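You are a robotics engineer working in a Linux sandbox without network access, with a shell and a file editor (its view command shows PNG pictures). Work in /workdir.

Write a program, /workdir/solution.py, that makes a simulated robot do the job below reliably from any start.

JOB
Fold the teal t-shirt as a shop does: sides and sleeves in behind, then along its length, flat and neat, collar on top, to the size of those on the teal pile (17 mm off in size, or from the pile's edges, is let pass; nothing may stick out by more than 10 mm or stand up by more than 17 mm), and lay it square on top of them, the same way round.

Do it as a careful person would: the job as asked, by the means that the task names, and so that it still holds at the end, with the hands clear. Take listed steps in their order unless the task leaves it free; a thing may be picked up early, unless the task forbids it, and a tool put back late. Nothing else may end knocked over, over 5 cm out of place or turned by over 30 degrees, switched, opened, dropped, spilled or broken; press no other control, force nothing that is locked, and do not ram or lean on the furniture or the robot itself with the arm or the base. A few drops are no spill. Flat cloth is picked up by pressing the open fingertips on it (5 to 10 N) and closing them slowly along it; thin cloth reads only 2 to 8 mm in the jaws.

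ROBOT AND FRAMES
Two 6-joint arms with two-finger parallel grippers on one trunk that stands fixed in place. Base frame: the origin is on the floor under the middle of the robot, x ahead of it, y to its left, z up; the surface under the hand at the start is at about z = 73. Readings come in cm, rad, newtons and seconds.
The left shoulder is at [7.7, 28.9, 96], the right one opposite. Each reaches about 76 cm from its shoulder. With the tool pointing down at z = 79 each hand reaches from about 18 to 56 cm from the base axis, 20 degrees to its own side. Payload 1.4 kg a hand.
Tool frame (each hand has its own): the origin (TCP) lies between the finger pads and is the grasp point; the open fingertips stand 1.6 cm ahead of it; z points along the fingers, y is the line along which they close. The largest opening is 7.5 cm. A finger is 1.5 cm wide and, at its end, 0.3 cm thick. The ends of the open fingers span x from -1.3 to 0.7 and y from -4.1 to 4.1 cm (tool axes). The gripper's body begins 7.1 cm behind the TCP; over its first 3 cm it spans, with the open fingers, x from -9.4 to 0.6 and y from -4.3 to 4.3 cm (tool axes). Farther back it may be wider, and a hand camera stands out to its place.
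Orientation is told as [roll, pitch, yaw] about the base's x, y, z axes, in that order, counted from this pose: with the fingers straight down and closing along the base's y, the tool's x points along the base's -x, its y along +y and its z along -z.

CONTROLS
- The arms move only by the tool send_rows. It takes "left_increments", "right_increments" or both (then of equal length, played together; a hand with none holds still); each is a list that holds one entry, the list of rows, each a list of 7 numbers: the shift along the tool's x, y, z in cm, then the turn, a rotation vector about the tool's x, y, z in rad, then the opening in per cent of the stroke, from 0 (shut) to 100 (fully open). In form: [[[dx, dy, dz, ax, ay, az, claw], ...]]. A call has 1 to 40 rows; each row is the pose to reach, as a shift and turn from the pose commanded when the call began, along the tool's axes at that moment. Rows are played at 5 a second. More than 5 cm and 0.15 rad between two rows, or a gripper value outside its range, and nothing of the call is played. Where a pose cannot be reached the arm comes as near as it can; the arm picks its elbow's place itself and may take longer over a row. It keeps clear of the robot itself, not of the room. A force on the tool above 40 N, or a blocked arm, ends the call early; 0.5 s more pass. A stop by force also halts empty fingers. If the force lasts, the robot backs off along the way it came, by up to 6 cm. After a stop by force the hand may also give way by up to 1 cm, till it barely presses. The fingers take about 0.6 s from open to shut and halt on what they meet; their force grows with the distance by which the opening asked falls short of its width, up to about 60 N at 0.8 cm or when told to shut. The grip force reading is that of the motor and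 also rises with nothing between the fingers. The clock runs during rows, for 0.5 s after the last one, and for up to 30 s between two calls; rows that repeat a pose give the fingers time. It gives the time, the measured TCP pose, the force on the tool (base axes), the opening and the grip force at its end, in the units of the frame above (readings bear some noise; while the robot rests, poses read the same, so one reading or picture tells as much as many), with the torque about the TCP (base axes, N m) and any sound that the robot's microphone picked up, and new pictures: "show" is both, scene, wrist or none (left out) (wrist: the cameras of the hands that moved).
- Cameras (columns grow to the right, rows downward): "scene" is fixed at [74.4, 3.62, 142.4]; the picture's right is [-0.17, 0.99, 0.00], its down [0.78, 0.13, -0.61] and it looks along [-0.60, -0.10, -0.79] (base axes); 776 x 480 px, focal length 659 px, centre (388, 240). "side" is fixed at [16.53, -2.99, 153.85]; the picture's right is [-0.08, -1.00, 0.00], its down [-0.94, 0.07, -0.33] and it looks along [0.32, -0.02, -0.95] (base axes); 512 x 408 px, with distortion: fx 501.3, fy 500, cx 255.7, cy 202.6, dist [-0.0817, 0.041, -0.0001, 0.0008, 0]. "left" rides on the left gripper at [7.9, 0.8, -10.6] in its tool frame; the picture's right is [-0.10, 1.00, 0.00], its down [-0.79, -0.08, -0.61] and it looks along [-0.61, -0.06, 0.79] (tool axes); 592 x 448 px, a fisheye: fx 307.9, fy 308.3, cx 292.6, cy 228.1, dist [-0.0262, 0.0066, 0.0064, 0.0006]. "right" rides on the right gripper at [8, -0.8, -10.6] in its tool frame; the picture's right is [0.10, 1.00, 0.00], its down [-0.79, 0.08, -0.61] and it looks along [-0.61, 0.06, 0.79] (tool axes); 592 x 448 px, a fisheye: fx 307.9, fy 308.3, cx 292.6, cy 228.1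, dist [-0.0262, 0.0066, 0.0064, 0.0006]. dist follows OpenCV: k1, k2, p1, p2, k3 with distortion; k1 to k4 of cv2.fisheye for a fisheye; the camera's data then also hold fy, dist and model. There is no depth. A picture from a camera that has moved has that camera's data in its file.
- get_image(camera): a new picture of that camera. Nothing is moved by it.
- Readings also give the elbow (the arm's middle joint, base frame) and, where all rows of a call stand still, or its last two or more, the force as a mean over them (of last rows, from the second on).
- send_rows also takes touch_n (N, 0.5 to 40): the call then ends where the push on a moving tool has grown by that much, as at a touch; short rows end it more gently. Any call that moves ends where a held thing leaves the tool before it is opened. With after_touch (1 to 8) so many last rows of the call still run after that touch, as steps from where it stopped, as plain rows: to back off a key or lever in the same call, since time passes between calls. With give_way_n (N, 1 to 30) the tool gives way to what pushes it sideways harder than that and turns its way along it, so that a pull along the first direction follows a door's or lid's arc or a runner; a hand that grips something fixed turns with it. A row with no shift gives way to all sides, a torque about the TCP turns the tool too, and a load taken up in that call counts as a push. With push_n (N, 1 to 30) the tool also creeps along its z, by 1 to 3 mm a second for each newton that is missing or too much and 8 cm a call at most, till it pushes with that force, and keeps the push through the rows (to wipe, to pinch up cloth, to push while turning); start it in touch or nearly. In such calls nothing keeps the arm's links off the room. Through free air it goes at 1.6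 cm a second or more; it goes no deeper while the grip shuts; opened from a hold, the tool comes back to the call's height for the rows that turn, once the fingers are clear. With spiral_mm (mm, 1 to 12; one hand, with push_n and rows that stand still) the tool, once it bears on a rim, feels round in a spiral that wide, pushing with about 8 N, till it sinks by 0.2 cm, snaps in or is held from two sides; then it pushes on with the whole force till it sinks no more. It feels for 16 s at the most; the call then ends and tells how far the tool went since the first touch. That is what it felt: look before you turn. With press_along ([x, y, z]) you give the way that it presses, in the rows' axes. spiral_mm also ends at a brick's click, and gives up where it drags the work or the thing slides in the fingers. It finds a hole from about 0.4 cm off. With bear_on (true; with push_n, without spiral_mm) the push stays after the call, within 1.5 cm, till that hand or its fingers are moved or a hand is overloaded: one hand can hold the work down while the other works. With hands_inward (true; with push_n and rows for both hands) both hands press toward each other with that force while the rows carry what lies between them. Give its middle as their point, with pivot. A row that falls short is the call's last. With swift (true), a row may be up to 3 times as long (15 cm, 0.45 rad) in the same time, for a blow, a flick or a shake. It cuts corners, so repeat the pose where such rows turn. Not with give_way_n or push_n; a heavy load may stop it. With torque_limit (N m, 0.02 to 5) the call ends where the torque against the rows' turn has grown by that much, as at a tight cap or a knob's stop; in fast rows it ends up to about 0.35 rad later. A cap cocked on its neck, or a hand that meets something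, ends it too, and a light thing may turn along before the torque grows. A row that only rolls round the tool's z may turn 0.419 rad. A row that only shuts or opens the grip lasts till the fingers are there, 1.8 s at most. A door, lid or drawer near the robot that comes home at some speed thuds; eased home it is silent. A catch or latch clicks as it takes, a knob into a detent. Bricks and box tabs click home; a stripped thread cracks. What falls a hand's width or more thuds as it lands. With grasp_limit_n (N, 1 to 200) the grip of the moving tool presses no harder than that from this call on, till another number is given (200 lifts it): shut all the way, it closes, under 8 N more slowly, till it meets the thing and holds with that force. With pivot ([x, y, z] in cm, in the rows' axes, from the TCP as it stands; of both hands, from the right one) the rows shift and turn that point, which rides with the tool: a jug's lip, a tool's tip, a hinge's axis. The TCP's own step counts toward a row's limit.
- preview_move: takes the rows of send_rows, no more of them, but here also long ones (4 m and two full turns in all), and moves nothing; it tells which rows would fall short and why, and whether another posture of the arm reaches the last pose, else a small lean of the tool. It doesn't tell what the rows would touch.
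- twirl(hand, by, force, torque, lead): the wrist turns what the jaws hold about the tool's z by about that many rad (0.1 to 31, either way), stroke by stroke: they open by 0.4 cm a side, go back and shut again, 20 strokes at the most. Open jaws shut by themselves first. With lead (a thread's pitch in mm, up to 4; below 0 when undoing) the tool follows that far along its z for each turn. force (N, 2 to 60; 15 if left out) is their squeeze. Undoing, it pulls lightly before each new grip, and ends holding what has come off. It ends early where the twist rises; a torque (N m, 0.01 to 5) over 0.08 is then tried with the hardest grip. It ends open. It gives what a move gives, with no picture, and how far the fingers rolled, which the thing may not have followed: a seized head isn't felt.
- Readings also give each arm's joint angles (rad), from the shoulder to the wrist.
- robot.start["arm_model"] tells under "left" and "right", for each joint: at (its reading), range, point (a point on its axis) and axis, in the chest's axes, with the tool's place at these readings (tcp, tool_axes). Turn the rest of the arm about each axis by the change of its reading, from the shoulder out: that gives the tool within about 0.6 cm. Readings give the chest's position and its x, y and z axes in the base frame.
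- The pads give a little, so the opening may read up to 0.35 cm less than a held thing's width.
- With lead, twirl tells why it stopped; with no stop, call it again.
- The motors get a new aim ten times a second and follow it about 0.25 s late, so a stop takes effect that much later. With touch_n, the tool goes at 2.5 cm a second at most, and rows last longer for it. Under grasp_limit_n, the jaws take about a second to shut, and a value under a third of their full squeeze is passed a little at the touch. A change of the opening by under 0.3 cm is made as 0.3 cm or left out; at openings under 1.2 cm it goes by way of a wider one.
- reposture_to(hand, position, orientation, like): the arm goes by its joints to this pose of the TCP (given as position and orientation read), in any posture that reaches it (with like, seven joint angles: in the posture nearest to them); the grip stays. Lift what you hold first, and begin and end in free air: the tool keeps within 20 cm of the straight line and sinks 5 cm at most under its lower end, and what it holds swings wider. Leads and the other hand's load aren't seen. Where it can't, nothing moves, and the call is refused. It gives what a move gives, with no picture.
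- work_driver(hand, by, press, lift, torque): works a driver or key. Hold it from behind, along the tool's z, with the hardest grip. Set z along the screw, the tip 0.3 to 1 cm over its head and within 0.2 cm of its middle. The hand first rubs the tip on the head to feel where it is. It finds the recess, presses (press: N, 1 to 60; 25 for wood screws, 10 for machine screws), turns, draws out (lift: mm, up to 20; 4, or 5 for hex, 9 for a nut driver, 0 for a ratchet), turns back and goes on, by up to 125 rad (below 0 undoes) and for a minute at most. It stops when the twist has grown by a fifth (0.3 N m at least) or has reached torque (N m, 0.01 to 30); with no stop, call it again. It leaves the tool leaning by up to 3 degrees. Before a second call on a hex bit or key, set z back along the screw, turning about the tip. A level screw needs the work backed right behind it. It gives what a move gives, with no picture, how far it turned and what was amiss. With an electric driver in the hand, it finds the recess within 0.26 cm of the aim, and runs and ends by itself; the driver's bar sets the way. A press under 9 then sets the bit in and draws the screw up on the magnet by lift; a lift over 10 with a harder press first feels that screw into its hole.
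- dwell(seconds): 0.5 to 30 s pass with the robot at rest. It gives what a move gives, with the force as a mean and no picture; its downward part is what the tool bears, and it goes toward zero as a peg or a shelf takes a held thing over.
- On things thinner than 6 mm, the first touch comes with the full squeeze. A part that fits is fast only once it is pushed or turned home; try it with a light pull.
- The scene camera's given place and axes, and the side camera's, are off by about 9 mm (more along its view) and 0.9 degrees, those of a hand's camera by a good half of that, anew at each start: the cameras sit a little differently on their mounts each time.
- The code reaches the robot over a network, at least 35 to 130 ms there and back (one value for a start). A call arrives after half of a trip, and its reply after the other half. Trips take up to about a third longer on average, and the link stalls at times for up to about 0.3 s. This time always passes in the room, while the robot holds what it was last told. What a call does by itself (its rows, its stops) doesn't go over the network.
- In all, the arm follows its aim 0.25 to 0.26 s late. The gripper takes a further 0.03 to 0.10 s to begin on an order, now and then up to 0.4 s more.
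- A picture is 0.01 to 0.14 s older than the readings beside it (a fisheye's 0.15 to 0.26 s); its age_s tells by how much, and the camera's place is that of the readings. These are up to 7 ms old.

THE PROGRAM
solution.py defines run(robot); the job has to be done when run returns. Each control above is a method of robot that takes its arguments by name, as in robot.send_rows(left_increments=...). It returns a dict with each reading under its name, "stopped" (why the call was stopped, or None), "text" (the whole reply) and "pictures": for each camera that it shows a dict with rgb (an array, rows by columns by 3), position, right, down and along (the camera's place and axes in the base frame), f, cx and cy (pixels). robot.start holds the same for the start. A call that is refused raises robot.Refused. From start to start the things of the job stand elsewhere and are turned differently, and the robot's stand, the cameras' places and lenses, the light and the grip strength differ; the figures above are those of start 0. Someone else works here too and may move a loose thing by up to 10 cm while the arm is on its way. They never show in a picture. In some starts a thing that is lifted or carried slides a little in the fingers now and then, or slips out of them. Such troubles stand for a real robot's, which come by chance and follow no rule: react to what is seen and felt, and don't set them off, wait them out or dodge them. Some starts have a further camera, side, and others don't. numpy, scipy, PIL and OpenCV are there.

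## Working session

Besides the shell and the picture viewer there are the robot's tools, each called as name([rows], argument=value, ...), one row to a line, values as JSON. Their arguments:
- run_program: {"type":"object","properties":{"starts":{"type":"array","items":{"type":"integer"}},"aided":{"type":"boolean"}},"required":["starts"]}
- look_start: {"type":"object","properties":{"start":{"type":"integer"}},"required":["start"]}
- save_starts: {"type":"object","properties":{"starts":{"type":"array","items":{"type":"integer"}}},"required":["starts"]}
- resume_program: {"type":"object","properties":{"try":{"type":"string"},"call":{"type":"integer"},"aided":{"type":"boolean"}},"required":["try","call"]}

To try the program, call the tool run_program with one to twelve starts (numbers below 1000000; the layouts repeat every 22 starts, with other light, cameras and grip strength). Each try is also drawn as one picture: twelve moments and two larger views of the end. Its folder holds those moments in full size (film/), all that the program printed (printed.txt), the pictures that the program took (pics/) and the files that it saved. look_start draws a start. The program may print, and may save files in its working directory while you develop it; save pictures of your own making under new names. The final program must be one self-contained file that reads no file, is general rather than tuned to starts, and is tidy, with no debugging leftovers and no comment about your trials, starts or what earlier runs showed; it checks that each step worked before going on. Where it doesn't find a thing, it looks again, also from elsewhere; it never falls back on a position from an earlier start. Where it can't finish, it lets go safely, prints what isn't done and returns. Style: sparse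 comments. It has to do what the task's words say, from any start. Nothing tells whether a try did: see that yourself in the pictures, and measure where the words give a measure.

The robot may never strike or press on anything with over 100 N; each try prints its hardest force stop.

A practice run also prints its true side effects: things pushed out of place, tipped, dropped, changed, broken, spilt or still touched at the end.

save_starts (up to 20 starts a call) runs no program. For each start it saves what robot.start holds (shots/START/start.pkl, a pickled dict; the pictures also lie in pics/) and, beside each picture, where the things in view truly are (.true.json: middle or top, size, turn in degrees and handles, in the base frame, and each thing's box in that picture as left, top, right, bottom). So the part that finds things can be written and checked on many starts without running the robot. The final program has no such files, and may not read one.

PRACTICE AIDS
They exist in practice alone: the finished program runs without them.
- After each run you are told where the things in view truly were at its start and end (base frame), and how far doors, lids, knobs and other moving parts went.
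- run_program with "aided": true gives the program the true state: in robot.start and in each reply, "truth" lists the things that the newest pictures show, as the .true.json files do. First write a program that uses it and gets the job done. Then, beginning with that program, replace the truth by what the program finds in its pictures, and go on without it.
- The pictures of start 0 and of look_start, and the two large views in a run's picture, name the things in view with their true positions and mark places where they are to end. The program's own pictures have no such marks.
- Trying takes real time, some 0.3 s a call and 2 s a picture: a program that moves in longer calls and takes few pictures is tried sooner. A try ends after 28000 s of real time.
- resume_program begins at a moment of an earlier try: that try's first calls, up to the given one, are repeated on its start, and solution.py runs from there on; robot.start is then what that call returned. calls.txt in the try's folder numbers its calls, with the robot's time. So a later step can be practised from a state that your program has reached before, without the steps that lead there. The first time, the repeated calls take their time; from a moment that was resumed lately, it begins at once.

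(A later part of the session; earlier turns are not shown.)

```bash
cd /workdir; cat src/c_job.py
```

```text
WORK = Frame((27.4, 0, TABLE), 0.)
SLACK = 0.7
NEAREST, SHOULDER_REACH = 28.6, 61.
OVERVIEW = (-6, 0, 20)
GRIP = 8
TUNE = dict(end_sleeve=1.2, end_hem=1.2, first=45, last=130, land=2.4, sweep=4., over=2., spread=0.6, balance=9.1, high=8.5, gap=4.5)


class Job:
    def __init__(self, robot):
        self.hands = Hands(robot)
        self.home_errors = None
        self.views = []
        self.pile = None
        self.drags = 0

    def go_home(self):
        ways = {}
        for h in HANDS:
            arm = self.hands[h]
            if self.home_errors:
                arm.errors = self.home_errors[h]
            tip = arm.goal.tip
            ways[h] = [Step(tip + 4 * UP - 3 * arm.outward(tip))] * int(tip[2] < TABLE + 15)
            ways[h].append(Step(np.array([35, SIGN[h] * 22, TABLE + 26]), tool(0, (-rad(4), 0)), 0.))
        return self.hands.go(ways, 4.5, 0.14, rest=2, look=True, grasp_limit_n=200)

    def find_pile(self):
        arm = self.hands['left']
        for x, y in ((30, 42), (40, 32), (30, 54), (44, 52), (26, 32)):
            tip = np.array([x, y, TABLE + 26])
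            R = arm.leaning(tip, lambda t: tool(0, -rad(t) * arm.outward(tip)), 3)
            view, = self.hands.go({'left': [Step(tip, R, 0.)]}, 4.5, rest=2, look=True)
            frame = find_pile(view, (45, 45), 40)
            if frame:
                Print(frame).fit([view], (8, 4, 2))
                self.pile = frame
                return
        raise Impasse('the teal pile was not found')

    def find_shirt(self):
        for _ in range(2):
            self.views = self.go_home()
            shirt = find_shirt(self.views, self.pile)
            if shirt:
                first = self.home_errors is None
                shirt.fit(self.views, (40, 30, 15, 8, 4, 3), (0.4, 3.) if first else (0.2, 0.7))
                if first:
                    for view in self.views:
                        view.arm.adopt(view)
                        view.moved = np.zeros(6)
                    self.home_errors = {h: self.hands[h].errors for h in HANDS}
                shirt.misfit = misfit(shirt, self.views, self.pile)
                return shirt
        raise Impasse('the shirt was not found')

    def aim(self, shirt, views):
        """Refine the outline and the hands' poses by close views."""
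        shirt.fit(self.views + views, (30, 15, 8, 4, 3), (0.3, 1.2))
        if min(view.agreement for view in views) < 0.5:
            raise Setback('the shirt is not where it was')
        for view in views:
            view.arm.adopt(view)

    def drag(self, shirt):
        """Pull the flat shirt toward the work place by whichever edge leads."""
        S = shirt.frame
        low = {v: max(5, (28.2 - S(0, v)[0]) / S.u[0]) for v in (-13.5, 13.5)}
        edges = {'collar': (0, (35, 17), (35, -17), (5, 5)), 'hem': (180, (3, 12), (3, -12), (10, 10)),
                 'right': (-90, (low[-13.5], -13.5), (30, -19), (35, 12)),
                 'left': (90, (30, 19), (low[13.5], 13.5), (12, 35))}
        pulls = {name: np.array([[np.cos(a), np.sin(a), ((u - MIDDLE) * np.sin(a) - v * np.cos(a)) / GYRATION]
                                 for u, v in spots for a in rad([way - 40, way + 40])]).T
                 for name, (way, *spots, _) in edges.items()}
        plans = []
        for names in [(n,) for n in edges] + [(a, b) for a in ('collar', 'hem', 'right') for b in ('right', 'left')
                                              if a != b]:
            A = np.hstack([pulls[n] for n in names])
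            x, left_over = nnls(np.vstack([A, np.full(A.shape[1], 0.06)]), np.r_[S.twist_to(WORK), 0])
            twist = A[:, :4] @ x[:4]
            if np.linalg.norm(twist) > 0.5:
                plans.append((left_over + 0.7 * len(names), names[0], twist))
        _, name, twist = min(plans, key=lambda plan: plan[0])
        twist = twist + SLACK * unit(twist)
        T, spots, rolls = S.slid(twist), dict(zip(HANDS, edges[name][1:3])), dict(zip(HANDS, edges[name][3]))
        count = int(max(np.linalg.norm(S(*spot) - T(*spot)) for spot in spots.values()) / 1.3) + 2
        above, slide = {}, {}
        for h, spot in spots.items():
            arm = self.hands[h]
            R0, R1 = (arm.leaning(p, lambda t: tool(0, [0, SIGN[h] * rad(rolls[h]), 0] - rad(t) * arm.outward(p)))
                      for p in (S(*spot), T(*spot)))
            z = clearance(R0, 0.6) + 0.2
            above[h] = [Step(np.array([32, SIGN[h] * 12, TABLE + 12]), R0, 0.6)] * (rolls[h] > 30)
            above[h] += [Step(S(*spot, 7), R0, 0.6), Step(S(*spot, z + 1.8))]
            slide[h] = [Step(S(*spot, z + dz), R0, 0.6) for dz in (1.2, 0.6, 0)]
            taut = 0.3 * unit(T(*spot) - T(*spots[OTHER[h]]))
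            for k in np.arange(count + 1) / count:
                R = blend(R0, R1, k)
                slide[h].append(Step(S.slid(k * twist)(*spot, clearance(R, 0.6) + 0.2) + k * taut, R, 0.6, 3))
        self.hands.go(above, 4)
        self.hands.play(slide)

    def pinch(self, spots, gap, push, depth=0., drift=0.):
        """Press the open fingertips on the cloth, close them along it and lift a little.

        spots gives for each hand the middle of the jaws, the direction into the cloth and the hand's posture.
        """
        def at(h, opening, inward, z=0.):
            middle, into, R = spots[h]
            return middle + inward * gap / 2 * into + (clearance(R, opening) + depth + z) * UP

        self.hands.go({h: [Step(at(h, gap, 0, 1.2), spots[h][2]), Step(at(h, gap, 0)), Step(push=push)]
                       for h in spots}, 0.6, grasp_limit_n=GRIP)
        ks = np.linspace(0, 1, int(gap / 0.5) + 1)[1:]
        self.hands.play({h: [Step(at(h, gap * (1 - k), drift * k), spots[h][2], gap * (1 - k), push) for k in ks]
                         for h in spots}, grasp_limit_n=GRIP)
        self.hands.go({h: [Step(at(h, 0, 1, 1))] for h in spots}, 0.8, holding=spots)

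    def fold_side(self, shirt, own):
        """One hand takes the cuff, the other the corner of the hem, and both lay the side over the back."""
        other, g, gap = OTHER[own], SIGN[own], 4.5
        nominal = {own: np.array([32.3, g * 24.7]), other: np.array([3., g * 16.65])}

        def jaws(h):
            return shirt.frame(*nominal[h] + shirt.near(*nominal[h]) + [0, g * (0.7 - gap / 2)])

        S = shirt.frame
        R = {own: self.hands[own].leaning(jaws(own), lambda t: S.tool(-t, g), 18),
             other: self.hands[other].leaning(jaws(other), lambda t: S.tool(0, g, -8 * g) @ mat([0, -rad(t), 0]),
                                              0, 15, 1)}
        self.aim(shirt, self.hands.go({
            own: [Step(jaws(own) + 6 * UP, R[own], gap), Step(jaws(own) + 2.7 * UP)],
            other: [Step(S(5, -g * 6, 14), S.tool(0, -g * 20), gap),
                    Step(jaws(other) - 3 * g * S.v + 5 * UP, S.tool(0, -g * 15)),
                    Step(jaws(other) + 2.7 * UP, R[other])]}, 4, rest=2, look=True))
        S = shirt.frame
        self.pinch({h: (jaws(h), -g * S.v, R[h]) for h in HANDS}, gap, 7)
        paths = {}
        for h, (u, v) in nominal.items():
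            begin = g * S.local(self.hands[h].goal.tip)[1]
            end = 2 * HALF_WIDTH - (g * v + 0.7 - gap) + TUNE['end_sleeve' if h == own else 'end_hem']
            radius = (begin - end) / 2
            if h == own:
                R1 = self.hands[h].leaning(S(u, g * end, 2), lambda t: S.tool(
                    -min(t, 36), g * max(0, t - 36) + g * min(t, 36) * 0.3, -g * 12), 0, 66, 2.5)
                height, land, turned = 0.55 * radius, 1.8 if shirt.stage == 'flat' else 2.3, 2.6
            else:
                R1, height, land, turned = S.tool(0, -g * 45), 2.5, 1.8, 1.3
            paths[h] = [Step(S(u, g * (end + radius * (1 + np.cos(a))),
                               1.2 + (land - 1.2) * a / np.pi + height * np.sin(a)), blend(R[h], R1, a / turned), 0.)
                        for a in np.pi * np.arange(1, 17) / 16]
        self.hands.play(paths, holding=HANDS)
        self.hands.go({h: [Step(gap=1.6), Step(), Step(path[-1].tip - 2.5 * g * S.v + 0.8 * UP),
                           Step(path[-1].tip - 3 * g * S.v + 3 * UP - 2 * (h == own) * S.u)]
                       for h, path in paths.items()}, 1.5)

    def slide(self, A, B, turn=0., push=5, depth=0.6):
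        """The left hand presses its open fingers on the cloth at the frame A and takes it to B."""
        arm, gap = self.hands['left'], 7.4
        shift, spin = B.o - A.o, B.yaw - A.yaw
        shift, spin = shift * (1 + SLACK / max(np.linalg.norm(shift), 1)), spin * 1.1
        count = int(max(np.linalg.norm(shift) / 1.5, abs(spin) / 0.11)) + 2
        frames = [Frame(A.o + k * shift, A.yaw + k * spin + rad(turn)) for k in np.arange(count + 1) / count]
        for lean in range(0, 40, 3):
            postures = [F.tool(-lean * F.u @ arm.outward(F.o)) for F in frames]
            if all(arm.reaches(F.o, R, 2) for F, R in zip(frames[::-4], postures[::-4])):
                break
        path = [Step(F(0, 0, depth + clearance(R, gap)), R, gap, push) for F, R in zip(frames, postures)]
        tip, R = path[0][:2]
        self.hands.go({'left': [Step(tip + 10 * UP, R, gap), Step(tip + 4 * UP)],
                       'right': [Step(np.array([32, -30, TABLE + 22]))]}, 4)
        self.hands.play({'left': arm.line([Step(tip), path[0]], 0.8) + path[1:] + path[-1:]})
        self.hands.go({'left': [Step(arm.goal.tip + 6 * UP)]}, 2)

    def draw_near(self, shirt):
        """Pull the strip toward the robot till its shoulders are in easy reach."""
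        S = shirt.axis(0, 42)
        way = S(42.5, 0)[0] - SHOULDER_REACH
        A = S.at(NEAREST + way - S.o[0], 0)
        aside = np.clip(S(42.5, 0)[1] - A.o[1], -way / 2, way / 2)
        self.slide(A, Frame(A.o + [-way, aside, 0], A.yaw - aside / 33), push=4, depth=0.3)

    def fold_length(self, shirt):
        """Lift the shoulders, draw the strip away from the robot and lay the collar down beyond the hem."""
        gap, first, last, top = 4.6, TUNE['first'], TUNE['last'], 16.5
        S = shirt.axis(0, 42)

        def across(h, turn):
            return np.sin(rad(turn)) * S.u + SIGN[h] * np.cos(rad(turn)) * S.v

        def posture(h, turn, lean, tilt, back=0.):
            tipped = mat(-rad(back) * S.v) @ mat(rad(tilt) * np.cross(UP, across(h, turn)))
            return tipped @ S.tool(0, 0, -SIGN[h] * turn) @ mat([0, -rad(lean), 0])

        def jaws(h):
            corner = np.array([42.5, SIGN[h] * HALF_WIDTH])
            return shirt.frame(*corner + shirt.near(*corner)) - (gap / 2 - 0.8) * across(h, first)

        lean = {h: self.hands[h].least(jaws(h), lambda t: posture(h, first, t, 5), 33, 36) for h in HANDS}
        R = {h: posture(h, first, lean[h], 5) for h in HANDS}
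        above = {h: jaws(h) - 2 * self.hands[h].outward(jaws(h)) + 6.5 * UP for h in HANDS}
        self.aim(shirt, self.hands.go({h: [Step(above[h] - 4 * S.u + 4 * UP, R[h], gap), Step(above[h])]
                                       for h in HANDS}, 4, rest=2, look=True))
        self.hands.go({h: [Step(jaws(h) + 3.5 * UP)] for h in HANDS})
        self.pinch({h: (jaws(h), -across(h, first), R[h]) for h in HANDS}, gap, 7, 0.2)

        S = shirt.axis(0, 42)
        grips = {h: S.local(self.hands[h].goal.tip) for h in HANDS}
        hem = 32.5 - S.o[0]
        end, crease, far, paths = hem - TUNE['over'], hem + 19.5, hem + 35.8, {}
        for h, (u, v) in grips.items():
            wide = v + SIGN[h] * TUNE['spread']
            keys = [(u, 1.8, v, first, lean[h], 5, 0), (u + 0.5 * (far - u), 6, v, first + 15, 32, 0, 24),
                    (far, 11, wide, 80, 35, 0, 44), (far - 2.5, top - 1, wide, 90, 32, 0, 44),
                    (crease, top, wide, 90, 30, 0, 12), ((crease + end) / 2 - 1, 11.7, wide, (90 + last) / 2, 30, 0, 3),
                    (end, TUNE['land'], wide, last, 34, 0, 8)]
            paths[h] = [Step(S(u, v, z), posture(h, *angles), 0.) for u, z, v, *angles in curve(keys, 28)]
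        views = self.hands.play({h: path[:16] + path[15:16] for h, path in paths.items()}, look=True, holding=HANDS)

        shirt.frame = Frame(shirt.frame.o + (hem - shirt.end(S, 0)) * S.u, shirt.frame.yaw)
        shirt.used = (shirt.mix @ shirt.nominal)[:, 0] < 15
        shirt.fit(views, (40, 25, 12, 6, 3), (0.3, 1.2))
        off = np.zeros(3)
        if min(view.agreement for view in views) > 0.5:
            lower = shirt.axis(0, 15)
            off = np.clip(lower(shirt.end(lower, 0), 0) - S(hem, 0), -3.5, 3.5)
        self.hands.play({h: [step._replace(tip=step.tip + min(1, i / 6) * off) for i, step in enumerate(path[16:], 1)]
                         for h, path in paths.items()}, holding=HANDS, look=TUNE.get('look'))
        ends = {h: self.hands[h].goal.tip - TUNE['sweep'] * across(h, last) for h in HANDS}
        self.hands.go({h: [Step(gap=1.8), Step(), Step(ends[h] + 0.3 * UP),
                           Step(ends[h] + SIGN[h] * S.v + 1.5 * S.u + 4 * UP)] for h in HANDS}, 1.2)

    def hover(self, P, spots):
        """What the left hand sees when it points at spots of a frame, each from its distance."""
        arm, views = self.hands['left'], []
        for u, v, distance in spots:
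            for lean in range(-12, 60, 3):
                R = P.tool(-lean)
                tip = P(u, v) - distance * R[:, 2]
                if arm.reaches(tip, R, 1.5):
                    break
            views += self.hands.go({'left': [Step(tip, R, 0.)]}, 4, 0.14, rest=2, look=True, grasp_limit_n=200)
        return views

    def survey(self):
        """Measure the pile, and the left hand's errors over it."""
        arm = self.hands['left']
        views = self.hover(self.pile, (OVERVIEW, (-5, -8, 13), (-3, 5, 5)))
        frame = find_pile(views[0], self.pile.o, 13)
        dots = frame and Print(frame).fit(views, (12, 8, 4, 2), (0.3, 2.))
        if not dots or min(view.agreement for view in views) < 0.3:
            raise Setback('the pile is not where it was')
        arm.adopt(views[0])
        self.overview_errors = arm.errors
        arm.adopt(views[-1])
        self.pile, self.pile_errors = dots.frame, arm.errors
        self.hands.go({'left': [Step(arm.goal.tip + 10 * UP)]}, 4)

    def bring_beside(self, packet):
        """Turn the folded shirt the pile's way round and slide it to the pile's right."""
        arm, P = self.hands['left'], self.pile
        B = P.at(0, -26.5, -PILE_HEIGHT)
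        for _ in range(3):
            A = packet.middle()
            A = Frame(A.o, B.yaw + (A.yaw - B.yaw + 1.5 * np.pi) % (2 * np.pi) - 1.5 * np.pi)
            self.slide(A, B, np.degrees(B.yaw - A.yaw) * 0.28)
            arm.errors = self.pile_errors
            views = self.hover(B, (OVERVIEW, (-4, 7.5, 8)))
            packet = find_shirt(views, P, ['packet'])
            if not packet:
                raise Setback('the folded shirt is not beside the pile')
            packet.fit(views, (30, 15, 8, 4, 3), (0.3, 1.))
            arm.adopt(views[-1])
            A = packet.middle()
            self.pattern = chest(views[0], A)
            if np.linalg.norm(A.o - B.o) < 2.5 and abs(A.yaw - B.yaw) < rad(7):
                break
        return packet

    def tow(self, packet):
        """Pinch the folded shirt's left side where it balances and draw it up onto the pile."""
        arm, P, gap, high = self.hands['left'], self.pile, TUNE['gap'], TUNE['high'] - PILE_HEIGHT
        S = packet.middle()
        u = packet.end(S, 0) + TUNE['balance']
        half = (packet.edge(CENTRE + u, 1) + packet.edge(CENTRE + u, -1)) / 2
        jaws = S(u, half + 0.8 - gap / 2)
        R0 = arm.leaning(jaws, lambda t: S.tool(-t, 9))
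        self.hands.go({'left': [Step(jaws + 8 * UP, R0, gap), Step(jaws + 5 * UP)]}, 4)
        self.pinch({'left': (jaws, -S.v, R0)}, gap, 8, 0.2, 1.)
        arm.errors = self.pile_errors
        u0, v0 = P.local(arm.goal.tip)
        v1 = half + 2.7 - gap
        way = curve([(v0, -2.9, 0, u0), (v0 + 1.5, high - 3, 0.4, u0), (-15, high, 0.8, (u0 + 2 * u) / 3),
                     (-5, high, 1, u), (1, 2.5 + 0.15 * (high - 2.5), 1, u), (v1, 1.8, 1, u)], 24)
        end = P(u, v1 + 4, 3)
        R1 = next((R for R in (P.tool(ahead, left) for left in range(40, -31, -4) for ahead in (-10, -20, 0, 10, 20))
                   if (end + R @ arm.lens)[0] > 21 and arm.reaches(end, R, 2)), R0)
        self.hands.play({'left': [Step(P(u, v, z), blend(R0, R1, k), 0.) for v, z, k, u in way]}, holding=['left'])
        tip = arm.goal.tip + 4 * P.v
        self.hands.go({'left': [Step(gap=2.5), Step(), Step(tip + 2.2 * UP), Step(tip - 3 * P.v + 9 * UP)]}, 1.5)

    def placed(self):
        """The frame at the middle of the shirt on the pile, told by its print."""
        self.hands['left'].errors = self.overview_errors
        view, = self.hover(self.pile, [OVERVIEW])
        score, frame = find_again(self.pattern, view, self.pile)
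        frame.score = score
        if score < 0.4:
            raise Impasse('the shirt does not lie flat on the pile')
        return frame

    def recover(self):
        self.hands.go({h: [Step(gap=2.5), Step(), Step(self.hands[h].goal.tip + 4 * UP)] for h in HANDS}, 1.5)

    def step(self):
        shirt = self.find_shirt()
        if shirt.stage == 'flat':
            off = shirt.frame.o - WORK.o
            if self.drags < 5 and (not -1.1 < off[0] < 2 or abs(off[1]) > 2 or abs(shirt.frame.yaw) > rad(3)):
                self.drags += 1
                self.drag(shirt)
            else:
                self.fold_side(shirt, 'left')
        elif shirt.stage == 'half':
            self.fold_side(shirt, 'right')
        elif shirt.stage == 'strip' and shirt.frame(42.5, 0)[0] > SHOULDER_REACH + 1.8:
            self.draw_near(shirt)
        elif shirt.stage == 'strip':
            self.fold_length(shirt)
        else:
            self.survey()
            self.packet = self.bring_beside(shirt)
            self.tow(self.packet)
            self.final = self.placed()
            return True

    def do(self):
        self.find_pile()
        setbacks = 0
        for _ in range(14):
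            try:
                if self.step():
                    return
            except Setback as setback:
                setbacks += 1
                self.recover()
                if setbacks > 3:
                    raise Impasse(setback)
        raise Impasse('the shirt does not take the folds')


def run(robot):
    job = Job(robot)
    try:
        job.do()
    except (Impasse, Setback, robot.Refused) as trouble:
        print('Not done:', trouble)
```

```bash
cd /workdir; cat src/dbg.py src/x6.py src/x7.py
```

```text
# ---- development hooks ----
import os, sys, time, pickle, traceback, copy
np.set_printoptions(precision=2, suppress=True, linewidth=200)
START = int(os.getcwd().split('start')[-1].split('_')[0]) if 'start' in os.getcwd() else 0
DBG = dict(n=0, t0=time.time(), last=None, job=None, truth={})
def log(*a):
    with open('log.txt', 'a') as f: print(*a, file=f)
def _truth(name='teal t-shirt'): return DBG['truth'].get(name)
def _caller():
    f = sys._getframe(2)
    while f and f.f_code.co_name in ('send', 'play', 'go', '_send', '_fit', '<dictcomp>', '<listcomp>'): f = f.f_back
    return f.f_code.co_name
def _note(r):
    for t in sorted(r.get('truth') or [], key=lambda t: t['centre'][2]):
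        if t['name'] == 'teal t-shirt' or t['centre'][2] > 75.5: DBG['truth'][t['name']] = t
_send0 = Hands.send
def _send(self, paths, options):
    if options.get('show') and DBG.get('both'): options = dict(options, show='both')
    r = _send0(self, paths, options); DBG['n'] += 1; DBG['last'] = r; tag = _caller(); _note(r)
    log(f"#{DBG['n']} {tag} t={r['t']:.1f} real={time.time()-DBG['t0']:.0f} {r['stopped'] or ''}", ' '.join(l[:10] + l[55:] for l in r['text'].split('\n') if 'out of reach' in l))
    for h in paths:
        A = self[h]; p, R = A.pose()
        log('   ', h[0], p, 'err', p - A.goal.tip, np.degrees(vec(R @ A.goal.R.T)).round(1), 'F', r[h + '_contact_force'], 'w', r[h + '_width'], 'g', r[h + '_grip_force'])
    for t in r.get('truth') or []:
        if t['name'] == 'teal t-shirt' and r.get('pictures'): log('    T', t.get('own_corners'), t.get('neck'), 'top', t.get('top_z'))
    J = DBG['job']
    if r.get('pictures') and J:
        pickle.dump(dict(r=dict(r), arms={h: {**A.__dict__, 'goal': tuple(A.goal)} for h, A in self.arms.items()}, tag=tag, hands=list(paths),
                         home=J.home_errors, pile=J.pile and (J.pile.o, J.pile.yaw), pile_errors=getattr(J, 'pile_errors', None), truth=DBG['truth']), open(f"c{DBG['n']:03d}.pkl", 'wb'))
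    return r
Hands.send = _send
_fit0 = Shape.fit
def _fit(self, views, *a):
    t0 = time.process_time(); _fit0(self, views, *a); F = self.frame
    log('  FIT', _caller(), getattr(self, 'stage', 'print'), F.o, np.degrees(F.yaw).round(1), f'cpu {time.process_time()-t0:.2f}')
    for v in views: log('      view', v.moved[:3], np.degrees(v.moved[3:]).round(1), 'agree', round(v.agreement, 2))
    if isinstance(self, Outline):
        log('      du', self.offset[:, 0].round(1)); log('      dv', self.offset[:, 1].round(1)); t = _truth()
        if t: log('      neck err', (self.neck() - t['neck'])[:2], 'corners', [F.local(np.array(c)).round(1).tolist() for c in t['own_corners']])
    else:
        t = _truth('folded teal t-shirt')
        if t: log('      pile true in fit', F.local(np.array(t['centre'])), round((t['yaw'] + 90 - np.degrees(F.yaw) + 180) % 360 - 180, 1))
    return self
Shape.fit = _fit
_misfit0 = misfit
def misfit(*a):
    m = _misfit0(*a); log('      misfit', m); return m
def rel():
    t, p = _truth(), _truth('folded teal t-shirt')
    if not (t and p): return
    Q = Frame((*p['centre'][:2], 77.2), rad(p['yaw'] + 90)); f = lambda x: ((np.array(x) - Q.o) @ np.c_[Q.u, Q.v, UP]).round(1).tolist()
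    log('REL centre', f(t['centre']), 'corners', f(t['corners']), 'neck', f(t['neck']), 'hem', f(t['own_corners'][:2]), 'top', round(t['top_z'] - 77.2, 1))
_rec0 = Job.recover
def _rec(self): log('SETBACK', repr(sys.exc_info()[1])); _rec0(self)
Job.recover = _rec
_init0 = Job.__init__
def _init(self, robot): _init0(self, robot); DBG['job'] = self; _note(robot.start)
Job.__init__ = _init
def restore(robot, run, n):
    d = pickle.load(open(f'/workdir/runs/{run[:3]}_start{run[4:]}/c{int(n):03d}.pkl', 'rb')); J = Job.__new__(Job); H = J.hands = Hands.__new__(Hands); H.robot = robot; H.arms = {}
    for h in HANDS:
        A = H.arms[h] = Arm.__new__(Arm); A.__dict__.update(d['arms'][h]); A.goal = Step(*A.goal)
    J.home_errors, J.pile, J.pile_errors = d['home'], d['pile'] and Frame(*d['pile']), d['pile_errors']
    J.views = [View(d['r']['pictures'][h], H[h]) for h in d['hands']]; DBG.update(n=int(n), job=J, last=d['r'], truth=d['truth']); return J
_run0 = run
def run(robot):
    try: globals().get('experiment', _run0)(robot)
    except Exception: log(traceback.format_exc()); print('error')


def snap(J, hands=('left', 'right')):
    return J.hands.go({h: [Step(), Step()] for h in hands}, look=True)
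def report(J, tag):
    F = J.placed(); log('PLACED', tag, round(float(F.score), 2), J.pile.local(F.o), np.degrees(F.yaw - J.pile.yaw).round(1)); rel(); return F
def pat(J, F):
    arm = J.hands['left']; arm.errors = J.pile_errors
    R = arm.leaning(F(5, 8), lambda t: F.tool(-t), 0); path = []
    J.hands.go({'left': [Step(F(4, 7.3, 7), R, 0.)]}, 4)
    for g, us in ((1, (4, -0.5, -5, -9.3)), (-1, (-9.3, -5, -0.5, 4))):
        for u in us:
            path += [Step(F(u, g * 7.3, z), R, 0., push) for z, push in ((5, 0), (3, 0), (1.2, 0), (1., 4), (1., 4), (3, 0), (5, 0))]
        path += [Step(F(u, v, 5.5), R, 0.) for v in (4, 0, -4) if g > 0]
    J.hands.play({'left': path})
def pull(J, F, u, shift):
    arm, gap = J.hands['left'], 4.; arm.errors = J.pile_errors
    jaws = F(u, HALF_WIDTH + 0.3 - gap / 2); R = arm.leaning(jaws, lambda t: F.tool(-t, 9))
    J.hands.go({'left': [Step(jaws + 8 * UP, R, gap), Step(jaws + 5 * UP)]}, 4)
    J.pinch({'left': (jaws, -F.v, R)}, gap, 7, 0.2, 1.)
    J.hands.go({'left': [Step(arm.goal.tip + 0.5 * shift + 0.7 * UP), Step(arm.goal.tip + shift + 0.4 * UP)]}, 1, holding=['left'])
    tip = arm.goal.tip + 3 * F.v
    J.hands.go({'left': [Step(gap=2.5), Step(), Step(tip + 2.2 * UP), Step(tip - 3 * F.v + 9 * UP)]}, 1.5)
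def experiment(robot):
    k = START // 22
    TUNE.update([dict(last=130, land=2.4, sweep=4.), dict(last=130, land=3., sweep=4.5, spread=1.1), dict(first=52, last=105, land=2.4, sweep=4.)][k % 3])
    TUNE.update(balance=[9.7, 9.3, 10.1][k // 3 % 3], high=[8.5, 7.5][k % 2], look=True); log(TUNE)
    J = Job(robot); J.do(); F = J.final; log('PLACED tow', round(float(F.score), 2), J.pile.local(F.o), np.degrees(F.yaw - J.pile.yaw).round(1)); rel()
    J.hover(J.pile, [(-4, -8, 13)])
    test = k % 4
    if test == 0: J.hands['left'].errors = J.pile_errors; J.slide(F, F.at(0, 0, 0, -rad(20) * np.sign(F.yaw - J.pile.yaw))); F = report(J, 'spin20')
    if test == 1: J.hands['left'].errors = J.pile_errors; J.slide(F, F.at(0, 2.5)); F = report(J, 'slide 0,2.5')
    if test == 2: pull(J, F, -7, 2.5 * F.v); F = report(J, 'pull -7 2.5')
    if test == 3: pull(J, F, 3, 2.5 * F.v); F = report(J, 'pull 3 2.5')
    pat(J, F); report(J, 'pat')


def state(J, tag):
    P = J.pile; t, p = _truth(), _truth('folded teal t-shirt'); f = lambda x: ((np.array(x) - P.o) @ np.c_[P.u, P.v, UP]).round(1).tolist()
    log('STATE', tag, 'tip', f(J.hands['left'].pose()[0]), 'c', f(t['centre']), 'corners', f(t['corners']), 'hem', f(t['own_corners'][:2]), 'top', round(t['top_z'] - 77.2, 1), 'pile', f(p['centre'])[:2], round(p['yaw'] + 90 - np.degrees(P.yaw), 1))
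def beside(robot, run, n):
    J = restore(robot, run, n - 1); v0 = J.views[0]; J = restore(robot, run, n); v0.arm = J.hands['left']; views = [v0, J.views[0]]
    packet = find_shirt(views, J.pile, ['packet']).fit(views, (30, 15, 8, 4, 3), (0.3, 1.)); J.hands['left'].adopt(views[-1])
    J.pattern = chest(v0, packet.middle()); J.overview_errors = J.pile_errors; state(J, 'beside')
    return J, packet
def watch(J):
    P = J.pile
    J.hands.go({'right': [Step(np.array([min(P.o[0], 44), min(P.o[1] - 48, 4), TABLE + 14]), tool(rad(70), (-rad(5), -rad(25))), 7.5)]}, 4, 0.14)
def tow2(J, packet, gap, keys, chunks, count=24):
    arm, P = J.hands['left'], J.pile
    S = packet.middle(); u = packet.end(S, 0) + 9.7
    half = (packet.edge(CENTRE + u, 1) + packet.edge(CENTRE + u, -1)) / 2
    jaws = S(u, half + 0.8 - gap / 2); R0 = arm.leaning(jaws, lambda t: S.tool(-t, 9))
    J.hands.go({'left': [Step(jaws + 8 * UP, R0, gap), Step(jaws + 5 * UP)]}, 4)
    J.pinch({'left': (jaws, -S.v, R0)}, gap, 8, 0.2, 1.)
    arm.errors = J.pile_errors
    u0, v0 = P.local(arm.goal.tip); v1 = half + 2.7 - gap
    way = curve(keys(u0, v0, u, v1), count)
    path = [Step(P(u, v, z), blend(R0, P.tool(-10, tilt), k), 0.) for v, z, k, u, tilt in way]
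    for a, b in zip([0] + chunks, chunks + [count]):
        J.hands.play({'left': path[a:b], 'right': [J.hands['right'].goal]}, holding=['left'], look=True); state(J, b)
    tip = arm.goal.tip + 4 * P.v
    J.hands.go({'left': [Step(gap=2.5), Step(), Step(tip + 2.2 * UP), Step(tip - 3 * P.v + 9 * UP)]}, 1.5)
    F = J.placed(); log('PLACED', round(float(F.score), 2), P.local(F.o), np.degrees(F.yaw - P.yaw).round(1)); state(J, 'end'); rel()
    return F
def experiment(robot):
    J, packet = beside(robot, '026_0', 42); DBG['both'] = True; h = 7.5
    tow2(J, packet, 4.5, lambda u0, v0, u, v1: [(v0, -2.9, 0, u0, 40), (v0 + 1.5, 1.3, 0.4, u0, 40), (-15, 4.3, 0.8, (u0 + 2 * u) / 3, 40), (-5, h - 1.5, 1, u, 40), (v1 - 3, h, 1, u, 40), (v1 - 0.7, h - 2.5, 1, u, 40), (v1 + 0.5, 1.8, 1, u, 40)], [16, 20, 24], 30)
```

```bash
cd /workdir; cat dev/off.py; cat dev/pp.py; cat dev/t21.py; ls runs | tail -30; ls runs/029_start0 runs/029_start0/pics | head -80; cat runs/029_start0/log.txt
```

```text
import sys,os,pickle,re,glob; sys.path[:0]=['/workdir','/workdir/dev']
os.makedirs('/tmp/t10',exist_ok=True); os.chdir('/tmp/t10')
from solution import *
import solution as SOL
SOL.log=lambda *a: None
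def runs(prefix):
    return [prefix[:3]+'_'+d.split('start')[1] for d in sorted(glob.glob(f'/workdir/runs/{prefix[:3]}_start{prefix[4:] or "*"}'),key=lambda d:int(d.split('start')[1]))]
def path(run): return f'/workdir/runs/{run[:3]}_start{run[4:]}'
def calls(run,tag=None):
    return [int(n) for n,t in re.findall(r'^#(\d+) (\S+)',open(path(run)+'/log.txt').read(),re.M) if tag in(None,t) and os.path.exists(path(run)+f'/c{int(n):03d}.pkl')]
def at(run,n): return restore(None,run,n)
def true_pile():
    p=DBG['truth']['folded teal t-shirt']; return Frame((*p['centre'][:2],77.2),rad(p['yaw']+90))
def ortho(view,F,ur,vr,z=0,k=12):
    U,V=np.meshgrid(np.arange(ur[1],ur[0],-1/k),np.arange(vr[1],vr[0],-1/k),indexing='ij'); q=view.project(F(U,V,z)).astype(np.float32)
    im=cv2.remap(view.picture['rgb'],q[...,0],q[...,1],cv2.INTER_CUBIC)[...,::-1]
    return np.clip(im*(170/np.percentile(view.picture['rgb'],90)),0,255).astype(np.uint8).copy(), (lambda u,v:(int((vr[1]-v)*k),int((ur[1]-u)*k)))
def sheet(ims,cols,name='m.png'):
    ims=list(ims)+[ims[0]*0]*(-len(ims)%cols); cv2.imwrite('/workdir/dev/'+name,np.vstack([np.hstack(ims[i:i+cols]) for i in range(0,len(ims),cols)]))
def heights(views,F,ur,vr,zs,k=6,win=4.):
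    U,V=np.meshgrid(np.arange(ur[1],ur[0],-1/k),np.arange(vr[1],vr[0],-1/k),indexing='ij'); G=lambda a,s:cv2.GaussianBlur(a,(0,0),s)
    gs=[np.log(v.picture['rgb'].astype(np.float32).sum(2)+10) for v in views]; sc=[]
    for z in zs:
        o=[]
        for v,g in zip(views,gs):
            q=v.project(F(U,V,z)).astype(np.float32); a=cv2.remap(G(g,0.7),q[...,0],q[...,1],cv2.INTER_LINEAR); a=a-G(a,2.5); o.append(a/np.sqrt(G(a*a,2.5)+2e-5))
        sc.append(sum(G(o[i]*o[j],win) for i in range(len(o)) for j in range(i))/(len(o)*(len(o)-1)/2))
    sc=np.array(sc); from scipy.ndimage import gaussian_filter1d,median_filter
    sc=gaussian_filter1d(sc,1,axis=0); return median_filter(np.array(zs)[sc.argmax(0)],5),sc.max(0)
def colour(Z,C,lo=0,hi=6):
    im=cv2.applyColorMap(np.clip((Z-lo)/(hi-lo)*255,0,255).astype(np.uint8),cv2.COLORMAP_TURBO); im[C<0.2]//=4; return im
import sys,pickle,cv2,numpy as np,glob,re
# pp.py cols width runs(013_43,...) tag[:nth]/cam,... [crop]
cols,w=int(sys.argv[1]),int(sys.argv[2]); ims=[]
for run in sys.argv[3].split(','):
  for d in sorted(glob.glob(f'/workdir/runs/{run[:3]}_start{run[4:] or "*"}'),key=lambda d:int(d.split('start')[1])):
    calls=re.findall(r'^#(\d+) (\S+)',open(d+'/log.txt').read(),re.M)
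    for spec in sys.argv[4].split(','):
        spec,cams=spec.split('/'); tag,_,nth=spec.partition(':'); ns=[int(tag)] if tag.isdigit() else [int(n) for n,t in calls if t==tag and glob.glob(d+f'/c{int(n):03d}.pkl')]
        for c in cams:
            c={'l':'left','r':'right','s':'scene','d':'side'}[c]
            try: n=ns[int(nth or -1)]; r=pickle.load(open(d+f'/c{n:03d}.pkl','rb')); i=r['r']['pictures'][c]['rgb'][...,::-1].copy()
            except Exception: ims.append(np.zeros((10,w,3),np.uint8)); continue
            i=np.clip(i*(160/np.percentile(i,90)),0,255).astype(np.uint8)
            if len(sys.argv)>5 and c in('left','right'): x0,y0,x1,y1=map(int,sys.argv[5].split(',')); i=i[y0:y1,x0:x1]
            i=cv2.resize(i,(w,int(w*i.shape[0]/i.shape[1])),interpolation=cv2.INTER_AREA if w<i.shape[1] else cv2.INTER_CUBIC)
            cv2.putText(i,f"{d.split('/')[-1].replace('start','')} #{n} {r['tag']} {c}",(4,14),0,0.45,(0,255,255),1); ims.append(i)
h=max(i.shape[0] for i in ims); out=np.zeros((h*((len(ims)+cols-1)//cols),w*cols,3),np.uint8)
for k,i in enumerate(ims): out[k//cols*h:k//cols*h+i.shape[0],k%cols*w:k%cols*w+w]=i
cv2.imwrite('/workdir/dev/m.png',out)
exec(open('/workdir/dev/off.py').read())
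ims=[]
for run in runs(sys.argv[1]):
    tw=[int(n) for n in re.findall(r'^#(\d+) tow',open(path(run)+'/log.txt').read(),re.M)]
    if not tw: continue
    hs=calls(run,'hover'); a=[n for n in hs if n<tw[0]][-2]; b=[n for n in hs if n>tw[0]][0]
    J=at(run,a); P0=true_pile(); t=DBG['truth']['teal t-shirt']; c=np.array(t['centre']); s=f"{run} before c {P0.local(c).round(1)} top {t['top_z']-73:.1f}"
    im,f=ortho(J.views[0],P0,(-16,16),(-40,-13),-2,9); cv2.putText(im,run,(4,14),0,0.5,(0,255,255),1); ims.append(im)
    J=at(run,b); P1=true_pile(); t=DBG['truth']['teal t-shirt']; c=np.array(t['centre']); nk=np.array(t['neck'])
    print(s,'after c',P0.local(c).round(1),'yaw',np.degrees(np.arctan2(*(nk-c)[1::-1])-P0.yaw).round(0),'top',round(t['top_z']-77.2,1),'pile',P0.local(P1.o).round(1),np.degrees(P1.yaw-P0.yaw).round(0))
    im,f=ortho(J.views[0],P0,(-16,16),(-22,16),2,9); ims.append(im)
ims=[np.hstack(ims[i:i+2]) for i in range(0,len(ims),2)]
sheet(ims,3)
024_start25
024_start48
024_start77
025_start0
025_start100
025_start129
025_start149
025_start175
025_start184
025_start207
025_start235
025_start247
025_start25
025_start48
025_start77
026_start0
026_start100
026_start129
026_start149
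026_start175
026_start184
026_start207
026_start235
026_start247
026_start25
026_start48
026_start77
027_start0
028_start0
029_start0
runs/029_start0:
c047.pkl
c048.pkl
c049.pkl
c050.pkl
c052.pkl
calls.txt
film
film.png
log.txt
pics
printed.txt
solution.py

runs/029_start0/pics:
060_left.json
060_left.png
066_left.json
066_left.png
066_right.json
066_right.png
066_scene.json
066_scene.png
067_left.json
067_left.png
067_right.json
067_right.png
067_scene.json
067_scene.png
068_left.json
068_left.png
068_right.json
068_right.png
068_scene.json
068_scene.png
069_left.json
069_left.png
069_right.json
069_right.png
069_scene.json
069_scene.png
071_left.json
071_left.png
071_scene.json
071_scene.png
  FIT beside packet [ 4.51 21.51 73.  ] -13.8 cpu 0.03
      view [0.17 0.04 0.06] [-0.1 -0.5  0.4] agree 0.93
      view [-0.17 -0.04 -0.1 ] [ 0.6 -0.5 -0.6] agree 0.95
      du [-1.1 -0.4  0.   0.2  0.1  0.1 -0.  -0.1 -0.  -0.  -0.1  0.6  0.  -0.7]
      dv [ 0.  -1.  -0.5 -0.4  0.1 -0.  -0.   0.  -0.   0.   0.1 -1.1 -1.4 -0.8]
      neck err [0.13 0.04] corners [[40.0, 3.3], [39.5, -4.6], [33.3, -2.1], [33.0, 0.9]]
STATE beside tip [-2.9, -19.2, 3.3] c [-1.0, -25.2, -2.9] corners [[-11.3, -16.5, -2.9], [-10.4, -35.3, -2.2], [11.1, -32.6, -2.5], [9.4, -15.6, -2.2]] hem [[7.1, -20.9, -2.8], [7.2, -28.7, -3.3]] top -0.5 pile [0.1, -0.3] -0.3
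#43 tow2 t=148.3 real=4  
    l [35.27 22.   77.66] err [-0.85  0.51 -0.34] [ 1.3  1.6 -0.1] F [0.1, -0.4, 1.5] w 4.5 g 0.1
#44 pinch t=151.7 real=29  
    l [35.88 21.76 73.35] err [-0.24  0.28 -0.22] [0.2 0.4 0.1] F [-0.2, 1.2, 12.6] w 4.52 g 0.2
#45 pinch t=154.1 real=55  
    l [35.36 19.89 73.5 ] err [-0.23  0.6   0.28] [-0.2  0.9  0.6] F [2.5, 5.2, 18.5] w 1.37 g 5.3
#46 pinch t=155.6 real=72  
    l [35.2  19.27 74.25] err [-0.4  -0.03  0.04] [-0.3  0.8  0.3] F [2.1, 2.3, -2.2] w 0.51 g 21.6
#47 tow2 t=159.4 real=105  
    l [40.25 33.54 83.08] err [ 0.19  0.22 -0.16] [ 0.8 -0.2  0.4] F [-8.5, -5.4, 0.6] w 0.57 g 8.8
    r [ 31.8  -30.09  94.64] err [-0.2  -0.09 -0.36] [-0.3  0.5  0.1] F [-6.6, -0.1, -3.5] w 0.0 g 45.7
    T [[47.9, 29.2, 78.2], [46.6, 22.1, 74.7], [41.3, 26.0, 74.7], [42.0, 27.7, 77.6]] [50.9, 26.0, 77.4] top 85.4
STATE 16 tip [-2.2, -4.5, 5.9] c [-0.7, -10.7, 0.5] corners [[-9.1, -2.2, 2.8], [-10.3, -19.3, -2.3], [11.1, -17.0, -3.5], [6.8, -1.2, 2.6]] hem [[6.5, -6.3, 1.0], [7.4, -13.4, -2.5]] top 8.2 pile [0.1, -0.3] -0.3
#48 tow2 t=160.8 real=119  
    l [41.71 38.2  84.06] err [ 0.13  0.12 -0.09] [-0.  -0.7  0.3] F [-9.3, -7.1, -0.5] w 0.57 g 8.3
    r [ 31.8  -30.13  94.72] err [-0.2  -0.13 -0.28] [-0.3  0.5 -0.1] F [-2.1, 0.0, -4.5] w 0.0 g 46.2
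    T [[49.0, 34.5, 78.4], [47.5, 24.9, 76.6], [42.0, 28.6, 77.9], [43.2, 31.5, 79.1]] [51.7, 30.7, 77.5] top 86.4
STATE 20 tip [-2.2, 0.4, 6.9] c [-0.8, -6.5, 1.8] corners [[-9.1, 2.3, 3.3], [-9.7, -15.6, -1.8], [11.1, -12.8, -2.4], [6.3, 4.2, 3.4]] hem [[5.9, -0.9, 1.2], [7.4, -10.5, -0.6]] top 9.2 pile [0.1, -0.3] -0.3
#49 tow2 t=162.4 real=136  
    l [42.91 42.52 84.7 ] err [-0.05  0.12  0.01] [ 3.2 -3.6  3.2] F [-7.1, -6.7, -0.9] w 0.57 g 8.2
    r [ 31.75 -30.08  94.8 ] err [-0.25 -0.08 -0.2 ] [-0.3  0.6  0. ] F [-2.4, 0.1, -4.1] w 0.0 g 45.5
    T [[50.0, 39.0, 78.9], [48.1, 28.0, 78.2], [43.2, 33.1, 78.2], [44.5, 35.7, 79.7]] [51.8, 35.0, 77.8] top 87.3
STATE 24 tip [-2.3, 4.9, 7.5] c [-1.1, -2.4, 3.0] corners [[-8.8, 7.1, 3.8], [-10.9, -11.1, 1.4], [10.5, -10.2, 0.8], [5.8, 8.8, 4.2]] hem [[5.5, 3.7, 1.7], [7.0, -7.4, 1.0]] top 10.1 pile [0.2, 0.3] -2.3
#50 tow2 t=164.2 real=155  
    l [43.93 45.8  79.12] err [-0.17 -0.2   0.12] [ 3.4 -3.7  3.4] F [-10.7, -9.9, 2.1] w 0.57 g 8.7
    r [ 31.86 -30.03  94.89] err [-0.14 -0.03 -0.11] [-0.3  0.3  0.1] F [-0.3, -0.8, -3.0] w 0.0 g 45.5
    T [[51.0, 40.4, 77.4], [48.7, 29.6, 78.0], [43.7, 34.5, 77.6], [45.1, 37.5, 77.7]] [53.3, 36.1, 77.3] top 81.7
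STATE 30 tip [-2.4, 8.3, 1.9] c [-1.0, -0.4, 1.5] corners [[-9.4, 8.9, 1.8], [-10.8, -9.5, 2.5], [10.1, -9.1, 0.7], [6.9, 10.4, -0.1]] hem [[6.0, 5.3, 0.2], [7.1, -5.7, 0.8]] top 4.5 pile [0.2, 0.3] -2.3
#51 tow2 t=172.0 real=209  
    l [43.86 46.82 87.72] err [-0.55 -0.14 -0.28] [ 8.4 -8.7  7.5] F [10.3, 9.0, 1.0] w 2.53 g 0.0
#52 hover t=174.1 real=213  
    l [37.89 38.45 97.29] err [-0.05 -0.52  0.09] [-0.5 -0.2 -0.2] F [7.8, 2.0, 3.1] w 0.0 g 46.3
    T [[51.0, 40.4, 77.4], [48.7, 29.6, 78.0], [43.7, 34.5, 77.6], [45.1, 37.4, 77.7]] [53.3, 36.1, 77.3] top 81.8
PLACED 0.81 [0.68 0.77] 3.0
STATE end tip [-5.9, -0.5, 20.1] c [-1.1, -0.4, 1.5] corners [[-9.5, 9.0, 1.7], [-10.9, -9.5, 2.3], [10.7, -8.6, 1.2], [6.9, 10.4, -0.1]] hem [[6.0, 5.3, 0.2], [7.1, -5.7, 0.8]] top 4.6 pile [0.2, 0.3] -2.3
REL centre [-1.2, -0.8, 1.5] corners [[-10.0, 8.3, 1.7], [-10.6, -10.3, 2.3], [10.9, -8.5, 1.2], [6.3, 10.4, -0.1]] neck [9.3, 2.0, 0.1] hem [[5.6, 5.2, 0.2], [7.2, -5.7, 0.8]] top 4.6
```

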